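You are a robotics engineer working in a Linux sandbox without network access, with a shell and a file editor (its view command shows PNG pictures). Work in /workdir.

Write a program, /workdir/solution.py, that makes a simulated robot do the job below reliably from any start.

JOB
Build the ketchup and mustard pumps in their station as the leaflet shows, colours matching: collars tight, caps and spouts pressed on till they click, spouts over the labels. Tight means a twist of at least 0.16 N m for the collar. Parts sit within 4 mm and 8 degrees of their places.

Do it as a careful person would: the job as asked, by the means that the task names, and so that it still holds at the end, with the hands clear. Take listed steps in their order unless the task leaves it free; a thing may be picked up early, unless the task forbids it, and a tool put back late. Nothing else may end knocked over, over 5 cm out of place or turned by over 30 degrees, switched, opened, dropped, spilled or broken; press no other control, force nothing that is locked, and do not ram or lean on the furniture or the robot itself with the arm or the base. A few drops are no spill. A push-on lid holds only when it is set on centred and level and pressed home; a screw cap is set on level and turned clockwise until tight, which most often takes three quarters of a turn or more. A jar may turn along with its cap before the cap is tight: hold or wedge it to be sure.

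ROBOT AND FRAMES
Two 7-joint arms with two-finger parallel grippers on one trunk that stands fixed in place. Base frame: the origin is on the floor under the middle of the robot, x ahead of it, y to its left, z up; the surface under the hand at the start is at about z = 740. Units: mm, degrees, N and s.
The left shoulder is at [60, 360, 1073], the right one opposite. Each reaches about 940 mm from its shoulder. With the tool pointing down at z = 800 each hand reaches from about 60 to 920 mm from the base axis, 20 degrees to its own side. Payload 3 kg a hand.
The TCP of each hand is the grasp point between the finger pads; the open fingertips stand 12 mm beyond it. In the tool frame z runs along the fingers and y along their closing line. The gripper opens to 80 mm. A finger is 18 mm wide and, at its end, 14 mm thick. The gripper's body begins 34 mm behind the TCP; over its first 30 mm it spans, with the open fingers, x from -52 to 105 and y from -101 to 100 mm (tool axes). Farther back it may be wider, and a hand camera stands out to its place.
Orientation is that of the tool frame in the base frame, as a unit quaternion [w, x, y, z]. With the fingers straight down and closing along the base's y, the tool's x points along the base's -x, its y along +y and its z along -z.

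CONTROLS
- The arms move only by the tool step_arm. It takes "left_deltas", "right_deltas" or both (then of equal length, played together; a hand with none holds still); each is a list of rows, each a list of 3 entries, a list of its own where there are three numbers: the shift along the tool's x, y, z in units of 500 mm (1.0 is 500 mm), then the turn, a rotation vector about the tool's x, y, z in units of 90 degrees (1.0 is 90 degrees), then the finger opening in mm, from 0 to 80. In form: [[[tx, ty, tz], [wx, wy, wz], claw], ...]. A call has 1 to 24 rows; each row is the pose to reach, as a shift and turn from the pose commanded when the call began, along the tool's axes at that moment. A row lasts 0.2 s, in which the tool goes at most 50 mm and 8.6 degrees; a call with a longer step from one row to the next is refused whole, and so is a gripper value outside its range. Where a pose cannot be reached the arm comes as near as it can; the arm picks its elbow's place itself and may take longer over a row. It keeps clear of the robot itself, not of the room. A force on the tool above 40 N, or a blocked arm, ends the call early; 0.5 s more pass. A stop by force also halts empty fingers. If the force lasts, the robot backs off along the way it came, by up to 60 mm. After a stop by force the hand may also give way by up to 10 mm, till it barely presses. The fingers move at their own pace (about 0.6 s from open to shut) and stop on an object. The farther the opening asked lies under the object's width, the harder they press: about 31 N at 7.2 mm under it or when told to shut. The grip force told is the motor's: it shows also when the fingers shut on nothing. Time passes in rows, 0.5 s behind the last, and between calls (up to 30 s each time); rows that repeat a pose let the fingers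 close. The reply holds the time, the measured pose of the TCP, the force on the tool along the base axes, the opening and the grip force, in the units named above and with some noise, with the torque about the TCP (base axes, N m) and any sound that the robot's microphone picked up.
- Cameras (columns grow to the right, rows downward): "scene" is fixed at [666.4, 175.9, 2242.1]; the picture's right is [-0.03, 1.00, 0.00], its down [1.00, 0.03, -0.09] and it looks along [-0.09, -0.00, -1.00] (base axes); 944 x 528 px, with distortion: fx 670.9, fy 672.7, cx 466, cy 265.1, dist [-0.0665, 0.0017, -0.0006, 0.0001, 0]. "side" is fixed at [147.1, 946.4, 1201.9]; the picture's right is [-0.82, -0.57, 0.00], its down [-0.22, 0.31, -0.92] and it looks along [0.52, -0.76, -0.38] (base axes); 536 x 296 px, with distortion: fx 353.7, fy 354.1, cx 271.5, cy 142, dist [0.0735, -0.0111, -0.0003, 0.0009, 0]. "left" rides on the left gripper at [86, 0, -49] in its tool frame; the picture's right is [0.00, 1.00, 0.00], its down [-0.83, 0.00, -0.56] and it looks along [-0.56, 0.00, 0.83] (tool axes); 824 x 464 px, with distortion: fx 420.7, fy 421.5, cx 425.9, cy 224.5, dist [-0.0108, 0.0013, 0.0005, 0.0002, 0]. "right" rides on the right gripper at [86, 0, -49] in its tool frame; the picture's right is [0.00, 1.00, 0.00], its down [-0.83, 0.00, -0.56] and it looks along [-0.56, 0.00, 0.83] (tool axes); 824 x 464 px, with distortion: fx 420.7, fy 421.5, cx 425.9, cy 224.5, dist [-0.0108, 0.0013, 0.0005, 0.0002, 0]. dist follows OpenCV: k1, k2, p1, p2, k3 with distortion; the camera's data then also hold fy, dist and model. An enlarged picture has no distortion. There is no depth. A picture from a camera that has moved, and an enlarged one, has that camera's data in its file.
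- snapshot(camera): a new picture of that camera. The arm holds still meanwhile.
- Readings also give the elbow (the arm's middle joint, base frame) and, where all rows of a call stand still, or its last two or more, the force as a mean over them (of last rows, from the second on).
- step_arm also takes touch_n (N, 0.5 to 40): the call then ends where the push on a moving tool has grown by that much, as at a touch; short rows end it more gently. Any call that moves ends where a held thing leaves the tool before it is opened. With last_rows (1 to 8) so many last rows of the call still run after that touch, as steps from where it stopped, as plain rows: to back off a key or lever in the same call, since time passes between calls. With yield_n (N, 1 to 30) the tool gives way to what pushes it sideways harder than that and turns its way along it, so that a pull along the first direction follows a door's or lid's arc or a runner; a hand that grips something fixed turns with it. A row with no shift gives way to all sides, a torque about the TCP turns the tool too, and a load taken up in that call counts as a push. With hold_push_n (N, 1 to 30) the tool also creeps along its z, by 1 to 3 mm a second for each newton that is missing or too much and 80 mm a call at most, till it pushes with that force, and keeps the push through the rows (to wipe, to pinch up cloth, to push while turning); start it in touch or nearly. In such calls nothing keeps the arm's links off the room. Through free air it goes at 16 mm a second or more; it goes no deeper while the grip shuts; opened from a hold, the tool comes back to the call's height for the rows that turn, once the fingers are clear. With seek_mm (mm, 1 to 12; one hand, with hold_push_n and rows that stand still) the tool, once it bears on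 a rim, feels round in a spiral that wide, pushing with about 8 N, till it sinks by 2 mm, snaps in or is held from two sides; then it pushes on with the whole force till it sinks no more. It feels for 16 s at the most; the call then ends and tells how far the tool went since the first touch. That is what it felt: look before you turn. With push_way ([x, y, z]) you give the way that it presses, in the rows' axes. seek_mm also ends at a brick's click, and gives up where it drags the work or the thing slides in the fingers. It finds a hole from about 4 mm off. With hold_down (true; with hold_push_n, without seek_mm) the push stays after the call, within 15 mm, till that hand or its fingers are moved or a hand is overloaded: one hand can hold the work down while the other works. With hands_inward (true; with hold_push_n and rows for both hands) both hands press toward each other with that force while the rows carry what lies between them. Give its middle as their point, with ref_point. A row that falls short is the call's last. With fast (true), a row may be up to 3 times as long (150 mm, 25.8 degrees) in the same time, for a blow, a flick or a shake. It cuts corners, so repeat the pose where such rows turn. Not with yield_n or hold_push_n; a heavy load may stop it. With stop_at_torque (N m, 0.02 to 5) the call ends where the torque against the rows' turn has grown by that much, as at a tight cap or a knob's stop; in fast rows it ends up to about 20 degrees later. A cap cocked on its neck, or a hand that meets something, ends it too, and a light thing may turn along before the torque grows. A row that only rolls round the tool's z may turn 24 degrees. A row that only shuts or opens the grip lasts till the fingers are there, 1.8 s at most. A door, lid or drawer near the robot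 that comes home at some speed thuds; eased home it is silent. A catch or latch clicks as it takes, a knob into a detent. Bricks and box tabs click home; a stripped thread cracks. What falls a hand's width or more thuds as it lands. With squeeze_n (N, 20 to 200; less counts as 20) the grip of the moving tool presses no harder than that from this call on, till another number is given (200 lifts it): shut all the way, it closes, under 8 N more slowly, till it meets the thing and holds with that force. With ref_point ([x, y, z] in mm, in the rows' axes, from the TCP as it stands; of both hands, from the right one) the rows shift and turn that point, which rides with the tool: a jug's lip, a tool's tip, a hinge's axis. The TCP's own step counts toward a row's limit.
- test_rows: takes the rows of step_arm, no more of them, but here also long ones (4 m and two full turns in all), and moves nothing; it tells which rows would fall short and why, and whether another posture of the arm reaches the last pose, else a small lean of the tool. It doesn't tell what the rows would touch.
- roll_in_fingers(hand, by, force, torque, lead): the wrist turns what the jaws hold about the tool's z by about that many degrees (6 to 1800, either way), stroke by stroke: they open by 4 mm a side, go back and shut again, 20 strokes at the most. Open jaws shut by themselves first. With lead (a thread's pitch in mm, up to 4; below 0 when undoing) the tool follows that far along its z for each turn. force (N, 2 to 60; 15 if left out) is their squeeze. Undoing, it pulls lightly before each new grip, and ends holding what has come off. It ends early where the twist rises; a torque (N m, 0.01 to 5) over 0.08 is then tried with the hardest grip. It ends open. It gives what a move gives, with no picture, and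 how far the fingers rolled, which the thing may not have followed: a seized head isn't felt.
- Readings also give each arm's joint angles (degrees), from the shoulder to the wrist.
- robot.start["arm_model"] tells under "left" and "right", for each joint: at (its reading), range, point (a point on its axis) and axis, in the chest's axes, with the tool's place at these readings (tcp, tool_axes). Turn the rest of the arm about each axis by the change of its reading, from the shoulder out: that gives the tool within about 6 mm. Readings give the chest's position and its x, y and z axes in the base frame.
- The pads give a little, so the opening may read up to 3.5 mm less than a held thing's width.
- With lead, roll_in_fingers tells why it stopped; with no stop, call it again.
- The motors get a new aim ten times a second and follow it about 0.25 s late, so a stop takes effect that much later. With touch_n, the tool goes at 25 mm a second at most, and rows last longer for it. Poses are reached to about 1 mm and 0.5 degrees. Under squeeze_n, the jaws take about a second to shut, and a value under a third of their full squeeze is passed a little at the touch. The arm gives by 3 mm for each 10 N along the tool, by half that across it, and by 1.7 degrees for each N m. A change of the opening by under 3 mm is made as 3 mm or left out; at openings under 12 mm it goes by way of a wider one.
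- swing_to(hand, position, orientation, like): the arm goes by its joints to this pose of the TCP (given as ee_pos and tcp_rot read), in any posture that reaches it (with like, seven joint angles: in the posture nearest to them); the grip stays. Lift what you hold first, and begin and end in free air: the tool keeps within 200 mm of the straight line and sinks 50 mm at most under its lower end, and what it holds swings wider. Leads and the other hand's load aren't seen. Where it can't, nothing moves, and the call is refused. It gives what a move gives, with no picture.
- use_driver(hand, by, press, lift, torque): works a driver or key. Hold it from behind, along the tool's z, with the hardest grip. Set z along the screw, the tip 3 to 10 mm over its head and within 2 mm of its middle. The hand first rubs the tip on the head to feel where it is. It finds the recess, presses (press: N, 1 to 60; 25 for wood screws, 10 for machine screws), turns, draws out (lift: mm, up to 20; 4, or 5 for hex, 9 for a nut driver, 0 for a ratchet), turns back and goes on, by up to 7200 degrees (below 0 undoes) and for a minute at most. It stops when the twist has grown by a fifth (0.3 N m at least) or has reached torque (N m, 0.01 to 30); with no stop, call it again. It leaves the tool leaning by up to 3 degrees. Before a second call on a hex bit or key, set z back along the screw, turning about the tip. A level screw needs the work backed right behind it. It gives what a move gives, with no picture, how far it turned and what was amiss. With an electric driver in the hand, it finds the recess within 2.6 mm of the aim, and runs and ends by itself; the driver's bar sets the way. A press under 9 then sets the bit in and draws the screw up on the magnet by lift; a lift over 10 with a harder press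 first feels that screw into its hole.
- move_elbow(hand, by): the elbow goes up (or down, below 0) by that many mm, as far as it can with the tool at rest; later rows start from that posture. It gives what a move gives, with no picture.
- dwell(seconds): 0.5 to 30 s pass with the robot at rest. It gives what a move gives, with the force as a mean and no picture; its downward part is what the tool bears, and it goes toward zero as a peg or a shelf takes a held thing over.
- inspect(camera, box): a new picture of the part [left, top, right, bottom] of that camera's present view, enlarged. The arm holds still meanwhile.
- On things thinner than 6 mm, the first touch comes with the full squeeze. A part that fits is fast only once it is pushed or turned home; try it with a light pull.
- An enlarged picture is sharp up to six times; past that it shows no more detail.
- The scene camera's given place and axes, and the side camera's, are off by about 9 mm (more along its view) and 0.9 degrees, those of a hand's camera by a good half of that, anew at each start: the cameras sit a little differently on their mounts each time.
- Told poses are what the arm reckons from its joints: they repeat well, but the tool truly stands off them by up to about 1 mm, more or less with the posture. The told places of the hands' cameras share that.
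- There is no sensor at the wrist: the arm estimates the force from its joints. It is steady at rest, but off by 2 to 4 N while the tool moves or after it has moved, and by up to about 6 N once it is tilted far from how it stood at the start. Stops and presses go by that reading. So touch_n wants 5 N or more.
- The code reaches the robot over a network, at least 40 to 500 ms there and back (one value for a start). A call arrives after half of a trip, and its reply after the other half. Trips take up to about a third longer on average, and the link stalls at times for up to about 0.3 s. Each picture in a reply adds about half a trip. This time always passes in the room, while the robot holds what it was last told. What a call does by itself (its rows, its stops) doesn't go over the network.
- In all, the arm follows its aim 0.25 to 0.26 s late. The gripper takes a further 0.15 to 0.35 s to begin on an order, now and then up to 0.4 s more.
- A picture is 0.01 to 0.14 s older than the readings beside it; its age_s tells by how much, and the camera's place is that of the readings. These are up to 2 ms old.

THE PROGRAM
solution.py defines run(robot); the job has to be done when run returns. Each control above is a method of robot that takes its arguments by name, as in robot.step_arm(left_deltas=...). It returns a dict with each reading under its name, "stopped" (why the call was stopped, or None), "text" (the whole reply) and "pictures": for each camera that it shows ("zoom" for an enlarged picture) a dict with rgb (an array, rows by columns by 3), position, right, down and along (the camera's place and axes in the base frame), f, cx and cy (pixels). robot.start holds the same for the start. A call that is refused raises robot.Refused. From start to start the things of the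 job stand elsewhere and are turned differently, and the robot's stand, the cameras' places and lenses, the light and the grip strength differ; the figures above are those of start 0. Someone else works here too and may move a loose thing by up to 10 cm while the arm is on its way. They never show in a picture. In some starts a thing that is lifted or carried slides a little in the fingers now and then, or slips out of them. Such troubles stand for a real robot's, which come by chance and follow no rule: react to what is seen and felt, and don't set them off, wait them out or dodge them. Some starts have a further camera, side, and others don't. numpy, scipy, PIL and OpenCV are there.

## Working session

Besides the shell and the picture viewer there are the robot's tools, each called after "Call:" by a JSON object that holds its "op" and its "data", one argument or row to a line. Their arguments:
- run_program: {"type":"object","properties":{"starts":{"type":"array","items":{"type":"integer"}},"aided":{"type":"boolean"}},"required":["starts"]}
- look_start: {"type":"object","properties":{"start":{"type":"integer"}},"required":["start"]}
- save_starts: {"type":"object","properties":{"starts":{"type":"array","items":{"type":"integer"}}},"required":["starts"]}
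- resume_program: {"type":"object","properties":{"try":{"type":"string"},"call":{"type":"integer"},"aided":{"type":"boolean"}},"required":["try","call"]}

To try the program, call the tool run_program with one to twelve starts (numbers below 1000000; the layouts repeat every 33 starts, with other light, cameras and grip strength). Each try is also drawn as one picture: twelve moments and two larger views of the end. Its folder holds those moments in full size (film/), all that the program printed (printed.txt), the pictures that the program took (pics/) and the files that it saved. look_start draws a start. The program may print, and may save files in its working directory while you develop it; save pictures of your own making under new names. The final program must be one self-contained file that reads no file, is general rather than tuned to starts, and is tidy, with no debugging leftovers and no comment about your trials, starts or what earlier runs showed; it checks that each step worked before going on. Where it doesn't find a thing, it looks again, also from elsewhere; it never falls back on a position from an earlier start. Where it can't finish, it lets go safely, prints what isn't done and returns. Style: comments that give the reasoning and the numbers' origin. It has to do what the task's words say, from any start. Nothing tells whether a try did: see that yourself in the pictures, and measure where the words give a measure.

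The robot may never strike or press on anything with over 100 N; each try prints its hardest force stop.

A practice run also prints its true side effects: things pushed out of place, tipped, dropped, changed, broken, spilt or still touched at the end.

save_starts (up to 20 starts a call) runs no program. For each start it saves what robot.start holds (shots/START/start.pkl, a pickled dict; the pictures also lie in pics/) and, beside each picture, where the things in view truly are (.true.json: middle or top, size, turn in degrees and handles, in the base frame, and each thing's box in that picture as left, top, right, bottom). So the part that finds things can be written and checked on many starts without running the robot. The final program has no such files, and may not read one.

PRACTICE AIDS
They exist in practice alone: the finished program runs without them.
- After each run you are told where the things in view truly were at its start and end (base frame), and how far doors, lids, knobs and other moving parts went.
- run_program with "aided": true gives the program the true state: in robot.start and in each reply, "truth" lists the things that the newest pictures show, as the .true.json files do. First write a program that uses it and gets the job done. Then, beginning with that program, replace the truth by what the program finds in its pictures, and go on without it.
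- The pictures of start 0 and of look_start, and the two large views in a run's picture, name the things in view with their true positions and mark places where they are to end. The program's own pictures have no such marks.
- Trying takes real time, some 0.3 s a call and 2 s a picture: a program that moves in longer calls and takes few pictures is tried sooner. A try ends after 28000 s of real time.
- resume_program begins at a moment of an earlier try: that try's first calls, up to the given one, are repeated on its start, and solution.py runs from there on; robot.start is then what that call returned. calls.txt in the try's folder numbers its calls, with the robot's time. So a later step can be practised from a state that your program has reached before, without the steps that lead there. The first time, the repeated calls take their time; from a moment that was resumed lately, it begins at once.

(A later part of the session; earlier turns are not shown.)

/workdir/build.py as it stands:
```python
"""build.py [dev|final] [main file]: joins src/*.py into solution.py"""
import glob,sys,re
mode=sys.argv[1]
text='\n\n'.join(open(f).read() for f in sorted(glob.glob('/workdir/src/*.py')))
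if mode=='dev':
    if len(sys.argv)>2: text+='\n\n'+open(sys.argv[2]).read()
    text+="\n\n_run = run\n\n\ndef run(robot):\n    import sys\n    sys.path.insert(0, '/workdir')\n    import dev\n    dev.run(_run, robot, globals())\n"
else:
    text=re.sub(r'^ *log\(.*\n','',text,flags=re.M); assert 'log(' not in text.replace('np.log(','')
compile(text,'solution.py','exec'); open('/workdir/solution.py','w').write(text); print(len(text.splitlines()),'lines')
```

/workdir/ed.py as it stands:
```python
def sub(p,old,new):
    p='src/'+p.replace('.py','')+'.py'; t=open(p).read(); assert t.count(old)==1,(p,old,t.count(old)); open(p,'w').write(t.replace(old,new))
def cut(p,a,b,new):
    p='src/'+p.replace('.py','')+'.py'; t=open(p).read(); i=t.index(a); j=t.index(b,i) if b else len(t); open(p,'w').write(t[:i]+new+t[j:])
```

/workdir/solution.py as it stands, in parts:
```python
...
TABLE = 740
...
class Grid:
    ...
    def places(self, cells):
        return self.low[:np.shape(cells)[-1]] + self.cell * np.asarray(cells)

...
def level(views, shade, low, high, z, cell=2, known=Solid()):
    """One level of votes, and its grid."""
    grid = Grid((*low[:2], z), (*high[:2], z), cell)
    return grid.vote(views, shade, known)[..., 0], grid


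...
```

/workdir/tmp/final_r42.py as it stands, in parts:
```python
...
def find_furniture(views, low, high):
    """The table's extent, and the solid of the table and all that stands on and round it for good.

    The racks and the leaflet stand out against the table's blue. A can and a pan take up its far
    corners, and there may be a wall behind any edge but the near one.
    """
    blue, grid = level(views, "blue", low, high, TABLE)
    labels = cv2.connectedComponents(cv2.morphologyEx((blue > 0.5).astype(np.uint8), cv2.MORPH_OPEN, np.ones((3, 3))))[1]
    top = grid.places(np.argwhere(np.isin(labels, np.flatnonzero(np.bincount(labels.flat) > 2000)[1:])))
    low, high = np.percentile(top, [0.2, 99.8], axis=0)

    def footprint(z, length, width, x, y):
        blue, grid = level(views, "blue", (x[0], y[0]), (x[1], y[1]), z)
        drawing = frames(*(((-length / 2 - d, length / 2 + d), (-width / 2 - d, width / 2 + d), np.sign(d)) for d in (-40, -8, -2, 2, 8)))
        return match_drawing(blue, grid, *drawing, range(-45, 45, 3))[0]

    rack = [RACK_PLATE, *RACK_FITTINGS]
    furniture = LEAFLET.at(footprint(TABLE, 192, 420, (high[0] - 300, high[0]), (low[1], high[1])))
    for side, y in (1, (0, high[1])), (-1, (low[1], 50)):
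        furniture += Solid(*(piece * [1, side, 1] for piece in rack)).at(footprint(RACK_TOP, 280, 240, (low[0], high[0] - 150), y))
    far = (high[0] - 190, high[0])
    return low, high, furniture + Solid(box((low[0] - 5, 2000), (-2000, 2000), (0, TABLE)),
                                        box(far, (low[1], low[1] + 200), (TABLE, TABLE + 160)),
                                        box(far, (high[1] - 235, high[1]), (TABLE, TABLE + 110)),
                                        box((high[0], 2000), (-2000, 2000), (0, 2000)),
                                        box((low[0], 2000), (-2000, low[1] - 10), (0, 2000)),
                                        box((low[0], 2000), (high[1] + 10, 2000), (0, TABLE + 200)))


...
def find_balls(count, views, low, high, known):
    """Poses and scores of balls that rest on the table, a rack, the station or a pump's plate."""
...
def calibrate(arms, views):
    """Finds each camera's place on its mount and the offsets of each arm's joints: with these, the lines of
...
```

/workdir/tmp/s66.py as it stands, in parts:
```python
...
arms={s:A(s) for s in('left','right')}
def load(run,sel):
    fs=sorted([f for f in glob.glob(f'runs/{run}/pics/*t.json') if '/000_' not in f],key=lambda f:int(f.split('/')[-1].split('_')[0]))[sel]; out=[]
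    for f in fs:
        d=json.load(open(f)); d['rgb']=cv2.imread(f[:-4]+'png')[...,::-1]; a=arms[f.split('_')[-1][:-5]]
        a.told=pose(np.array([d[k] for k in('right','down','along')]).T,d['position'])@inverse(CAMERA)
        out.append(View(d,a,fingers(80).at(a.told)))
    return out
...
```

View /workdir/tmp/m.png

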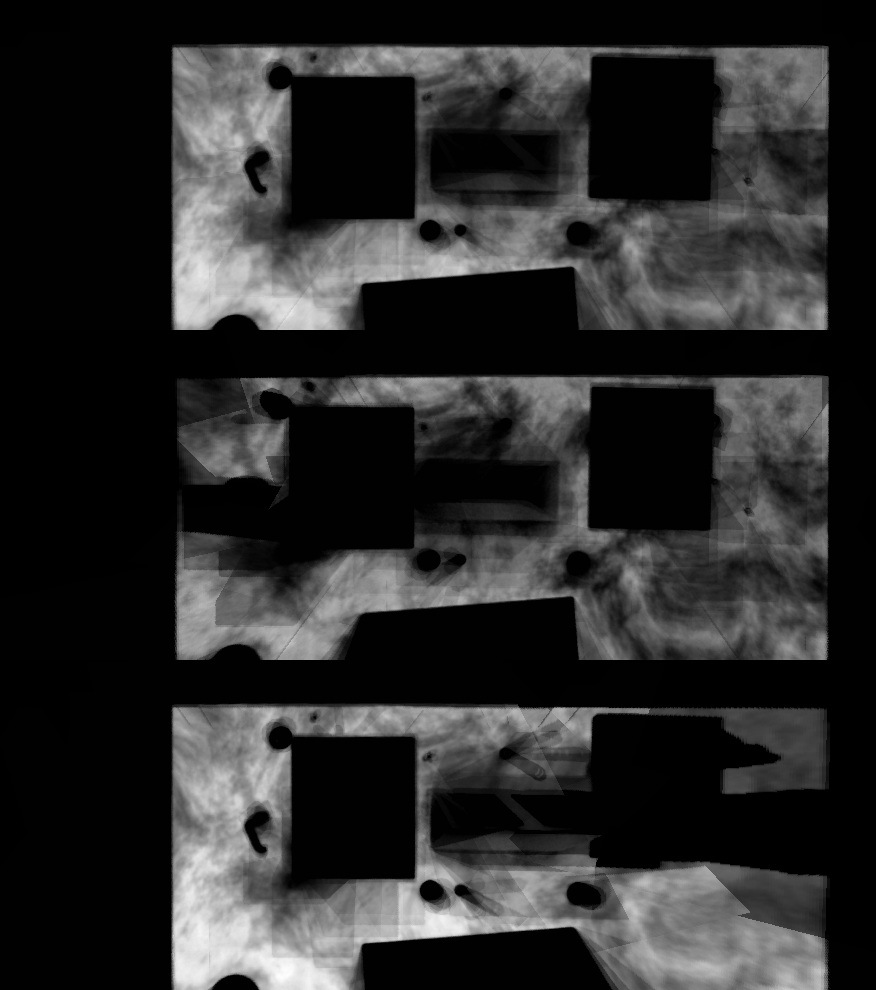

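```bash
cd /workdir; sed '/^V=load/,$d' tmp/s66.py > tmp/s68.py; cat >> tmp/s68.py <<'E'
cv2.setNumThreads(1)
runs=sorted(r.split('/')[1] for p in('042','041','040','039','038','037','036') for r in glob.glob(f'runs/{p}_start*'))[::-1][int(sys.argv[2])::2]
def ext(blue,grid,th):
    labels = cv2.connectedComponents(cv2.morphologyEx((blue > th).astype(np.uint8), cv2.MORPH_OPEN, np.ones((3, 3))))[1]
    top = grid.places(np.argwhere(np.isin(labels, np.flatnonzero(np.bincount(labels.flat) > 2000)[1:])))
    return np.percentile(top, [0.2, 99.8], axis=0).ravel()
for r in runs:
    V=load(r,slice(0,26)); blue,grid=level(V,'blue',(350,-850),(1250,900),TABLE); p=np.percentile(blue,90); old=ext(blue,grid,.5)
    print(r,round(float(p),2),old.astype(int),*[(ext(blue,grid,k*p)-old).astype(int) for k in(.5,.4)],flush=True)
E
(timeout 45 python tmp/s68.py solution.py 0 & timeout 45 python tmp/s68.py solution.py 1 > tmp/o64.txt; wait; cat tmp/o64.txt)
```

```text
042_start255 0.8 [ 490 -504 1192  832] [-2  0 18 30] [-6 -2 34 39]
042_start229 0.74 [ 446 -556 1120  744] [-4 -2  6  4] [-6 -2  8  4]
041_start224 0.81 [ 444 -698 1128  604] [-2 -2  2  4] [-2 -4  4  6]
041_start222 0.91 [ 492 -504 1184  820] [0 0 2 2] [-2 -2  6  8]
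041_start220 0.65 [ 500 -640 1160  630] [-10  -8  10  16] [-12 -10  14  20]
041_start218 0.63 [ 498 -634 1164  642] [ -4 -10  10   4] [ -6 -12  14   4]
041_start216 0.66 [ 448 -492 1116  798] [-2 -4  8  6] [-4 -6 16 12]
040_start194 0.98 [ 490 -754 1192  898] [0 0 0 0] [-4 -4  6  0]
040_start186 0.72 [ 492 -698 1182  606] [-2 -4  8  0] [-2 -8 22  0]
040_start179 0.83 [ 492 -558 1186  756] [-2 -2  2  2] [-4 -2  4  2]
040_start175 0.8 [ 446 -552 1132  752] [-2 -2  4  2] [-4 -2  8  4]
040_start170 0.65 [ 446 -706 1130  602] [ -6 -16   6   4] [ -6 -20  10   4]
039_start163 0.93 [ 440 -558 1132  758] [0 0 0 0] [0 0 2 0]
039_start134 0.64 [ 498 -554 1174  748] [-8 -2  8  6] [-10  -2  12   8]
039_start132 0.58 [ 452 -498 1116  784] [-6 -2 10 14] [-8 -4 12 16]
039_start129 0.56 [ 444 -476 1122  804] [ -4 -14   6   6] [ -8 -20   8   6]
039_start125 0.84 [ 444 -702 1134  604] [ 0 -2  2  2] [-2 -4  4  2]
038_start128 0.78 [ 490 -756 1184  558] [ 0 -2  4  0] [-2 -4 10  0]
038_start124 0.84 [ 444 -606 1138  702] [-2 -2  2  0] [-2 -4  6  4]
038_start121 0.57 [ 498 -640 1168  648] [-6 -6 14  8] [-8 -8 18 10]
038_start119 0.59 [ 496 -647 1162  654] [-6 -6 18  0] [-8 -6 22  0]
038_start112 0.77 [ 492 -548 1174  740] [-2 -4  8 18] [-2 -6 14 24]
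037_start117 0.8 [ 444 -506 1130  800] [ 0 -2  2  4] [-2 -2  2  6]
037_start114 0.88 [ 440 -618 1136  696] [-2 -2  8  4] [-4 -6 14  8]
037_start108 0.93 [ 440 -552 1144  776] [-2  0  2  2] [-4 -2 12  6]
037_start106 0.74 [ 444 -652 1126  656] [-2 -2 10  6] [-4 -2 18  6]
037_start101 0.64 [ 498 -550 1178  746] [-4 -2  8  6] [-6 -2 10  6]
036_start64 0.88 [ 440 -556 1138  756] [0 0 2 0] [-2 -2  4 12]
036_start49 0.77 [ 440 -654 1124  652] [-2  0  4  2] [-2 -4 10  4]
036_start45 0.74 [ 444 -644 1128  654] [ -4 -10   8   2] [ -8 -16  12   4]
036_start39 0.9 [ 444 -502 1134  804] [ 0 -2  2  2] [-2 -2  6  8]
036_start36 0.79 [ 494 -554 1182  746] [-4  0  4 14] [-4 -2 10 24]
042_start230 0.79 [ 452 -536 1124  750] [-6 -8  6  2] [ -8 -12   8   6]
042_start204 0.49 [ 522 -506 1108  225] [-84  -4  16 576] [-86  -6  20 584]
041_start223 0.89 [ 438 -608 1136  706] [-2 -2  4  2] [-2 -4  6  6]
041_start221 0.91 [ 494 -642 1190  650] [ 0 -2  4  0] [-2 -4 10  2]
041_start219 0.92 [ 492 -702 1180  604] [-2  0  0  0] [-4 -4  4  2]
041_start217 0.97 [ 486 -716 1196  606] [0 0 0 0] [-2 -4  4  2]
041_start215 0.68 [ 442 -502 1128  800] [-4 -2  6  6] [-4 -2 10  8]
040_start189 0.89 [ 488 -506 1184  818] [ 0  0  4 10] [-2 -2 10 32]
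040_start181 0.96 [ 436 -660 1142  658] [0 0 0 2] [-2 -2  4  6]
040_start177 0.96 [ 444 -656 1132  654] [0 0 0 0] [-4 -2  6  0]
040_start171 0.72 [ 444 -500 1140  806] [-2 -4  6  2] [-4 -6 10  6]
040_start168 0.82 [ 496 -544 1180  746] [-2 -2  6  2] [-4 -6 12  4]
039_start156 0.85 [ 494 -500 1176  806] [-2  0  4  2] [-6 -4  8  4]
039_start133 0.69 [ 448 -598 1124  690] [-2  0  8  4] [-4 -2 10  8]
039_start131 0.79 [ 444 -554 1130  754] [0 0 6 2] [-2 -2  8  6]
039_start126 0.48 [ 734 -498 1120  187] [-290   -6    8  608] [-290  -10   10  610]
039_start122 0.9 [ 490 -664 1186  648] [ 0 -2  4  2] [-2 -4 10  3]
038_start127 0.85 [ 440 -554 1134  758] [ 0 -4  2  2] [-4 -8  8  4]
038_start123 1.0 [ 486 -510 1198  840] [0 0 0 0] [-2 -2  6  4]
038_start120 0.94 [ 486 -708 1196  608] [0 0 0 0] [ 0 -2  6  2]
038_start118 0.76 [ 494 -704 1184  608] [-4 -8 10  0] [ -6 -12  14   2]
038_start100 0.96 [ 436 -610 1146  712] [0 0 2 0] [ 0 -2  6  2]
037_start116 0.91 [ 442 -508 1126  800] [0 0 0 2] [-2  0  4  4]
037_start110 0.8 [ 448 -554 1134  744] [-2  0  4  2] [-4 -2  6  6]
037_start107 0.92 [ 488 -502 1204  838] [0 0 2 2] [-2 -2  8  2]
037_start103 0.8 [ 442 -640 1128  658] [-2 -4  6  2] [-4 -6 12  4]
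037_start100 0.96 [ 438 -610 1146  712] [-2  0  2  0] [-2 -2  6  2]
036_start50 0.72 [ 438 -508 1122  792] [-2 -2  8 38] [-4 -4 14 52]
036_start47 0.87 [ 492 -558 1192  750] [0 0 4 2] [-2 -2  6  6]
036_start43 0.81 [ 446 -556 1120  750] [-6 -3  4  2] [-8 -3  8  4]
036_start38 0.89 [ 444 -700 1138  604] [ 0 -2  0  0] [-2 -2  4  2]
036_start33 0.92 [ 442 -506 1136  808] [0 0 0 2] [ 0  0  4 10]
```

```bash
cd /workdir; python - <<'E'
from ed import *
sub('g_finding','''    labels = cv2.connectedComponents(cv2.morphologyEx((blue > 0.5).astype(np.uint8), cv2.MORPH_OPEN, np.ones((3, 3))))[1]
''','''    # In warm light the blue is faint: the bar sinks with it. The table fills over half of the grid.
    least = min(0.5, 0.6 * np.percentile(blue, 90))
    labels = cv2.connectedComponents(cv2.morphologyEx((blue > least).astype(np.uint8), cv2.MORPH_OPEN, np.ones((3, 3))))[1]
''')
E
python build.py final; diff tmp/final_r42.py solution.py; sed '/^V=load/,$d' tmp/s66.py > tmp/s69.py; cat >> tmp/s69.py <<'E'
for r in sys.argv[2:]:
    V=load(r,slice(0,26))
    if r=='042_start204': calibrate(list(arms.values()),V)
    low,high,room=find_furniture(V,(350,-850),(1250,900)); print(r,low,high); high[0]=965
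    if r=='042_start204': print([(T[:3,3].round(),round(s,2)) for _,T,s in find_balls(8,V,low,np.array([700,-100]),room)])
E
(timeout 40 python tmp/s69.py solution.py 042_start204 & timeout 40 python tmp/s69.py solution.py 039_start126 036_start50 042_start255 039_start129 038_start121 > tmp/o64.txt; wait; cat tmp/o64.txt); cp solution.py tmp/final_r43.py
```

```text
2465 lines
817c817,819
<     labels = cv2.connectedComponents(cv2.morphologyEx((blue > 0.5).astype(np.uint8), cv2.MORPH_OPEN, np.ones((3, 3))))[1]
---
>     # In warm light the blue is faint: the bar sinks with it. The table fills over half of the grid.
>     least = min(0.5, 0.6 * np.percentile(blue, 90))
>     labels = cv2.connectedComponents(cv2.morphologyEx((blue > least).astype(np.uint8), cv2.MORPH_OPEN, np.ones((3, 3))))[1]
042_start204 [ 444. -504.] [1128.  808.]
[(array([ 466., -222.,  747.]), np.float64(0.64))]
039_start126 [ 446. -502.] [1128.  794.]
036_start50 [ 436. -510.] [1126.  812.]
042_start255 [ 490. -504.] [1194.  838.]
039_start129 [ 440. -484.] [1126.  806.]
038_start121 [ 494. -644.] [1176.  654.]
```

Call:
{"op": "run_program", "data": {
  "starts": [204]
}}

```text
start 204: the program ran to its end; ended at 1363 s after 622 calls; force stops 0; side effects: none; picture: runs/043_start204/film.png
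truly, at the start (base frame, mm): sauce station middle [668.0, 136.0, 787.0], turned -91.0 degrees; pump body middle [682.0, 499.0, 807.0], turned -91.0 degrees; valve ball middle [706.0, 641.0, 747.0], turned -81.0 degrees; valve ball middle [649.0, 577.0, 747.0], turned -92.0 degrees; spring middle [537.0, 159.0, 775.0], turned 80.0 degrees; plunger middle [574.0, 465.0, 785.0], turned -147.0 degrees; pump body middle [720.0, -195.0, 807.0], turned -90.0 degrees; valve ball middle [467.0, -222.0, 747.0], turned -169.0 degrees; valve ball middle [544.0, 2.0, 747.0], turned 146.0 degrees; spring middle [809.0, 69.0, 775.0], turned -53.0 degrees; plunger middle [527.0, -167.0, 785.0], turned -145.0 degrees; collar middle [816.0, 305.0, 749.0], turned 4.0 degrees; plunger cap middle [564.0, 340.0, 759.0], turned 152.0 degrees; spout middle [526.0, 551.0, 760.0], turned 150.0 degrees; collar middle [505.0, -290.0, 749.0], turned -26.0 degrees; plunger cap middle [810.0, 9.0, 751.0], turned -55.0 degrees
truly, at the end (base frame, mm): sauce station middle [668.0, 136.0, 787.0], turned -91.0 degrees; pump body middle [671.0, 202.0, 806.0], turned -91.0 degrees; valve ball middle [687.0, 202.0, 763.0], turned 153.0 degrees; valve ball middle [634.0, 71.0, 847.0], turned 27.0 degrees; spring middle [688.0, 202.0, 796.0], turned 73.0 degrees; plunger middle [686.0, 202.0, 869.0], turned -170.0 degrees; pump body middle [668.0, 70.0, 806.0], turned -91.0 degrees; spring middle [684.0, 71.0, 796.0], turned 152.0 degrees; plunger middle [684.0, 70.0, 869.0], turned -107.0 degrees; collar middle [687.0, 202.0, 853.0], turned 1.0 degrees; plunger cap middle [686.0, 202.0, 906.0], turned -163.0 degrees; spout middle [611.0, 203.0, 870.0], turned -90.0 degrees; collar middle [684.0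, 70.0, 853.0], turned -109.0 degrees; plunger cap middle [684.0, 70.0, 906.0], turned -73.0 degrees; spout middle [608.0, 72.0, 870.0], turned -93.0 degrees
Both pumps are built.
```

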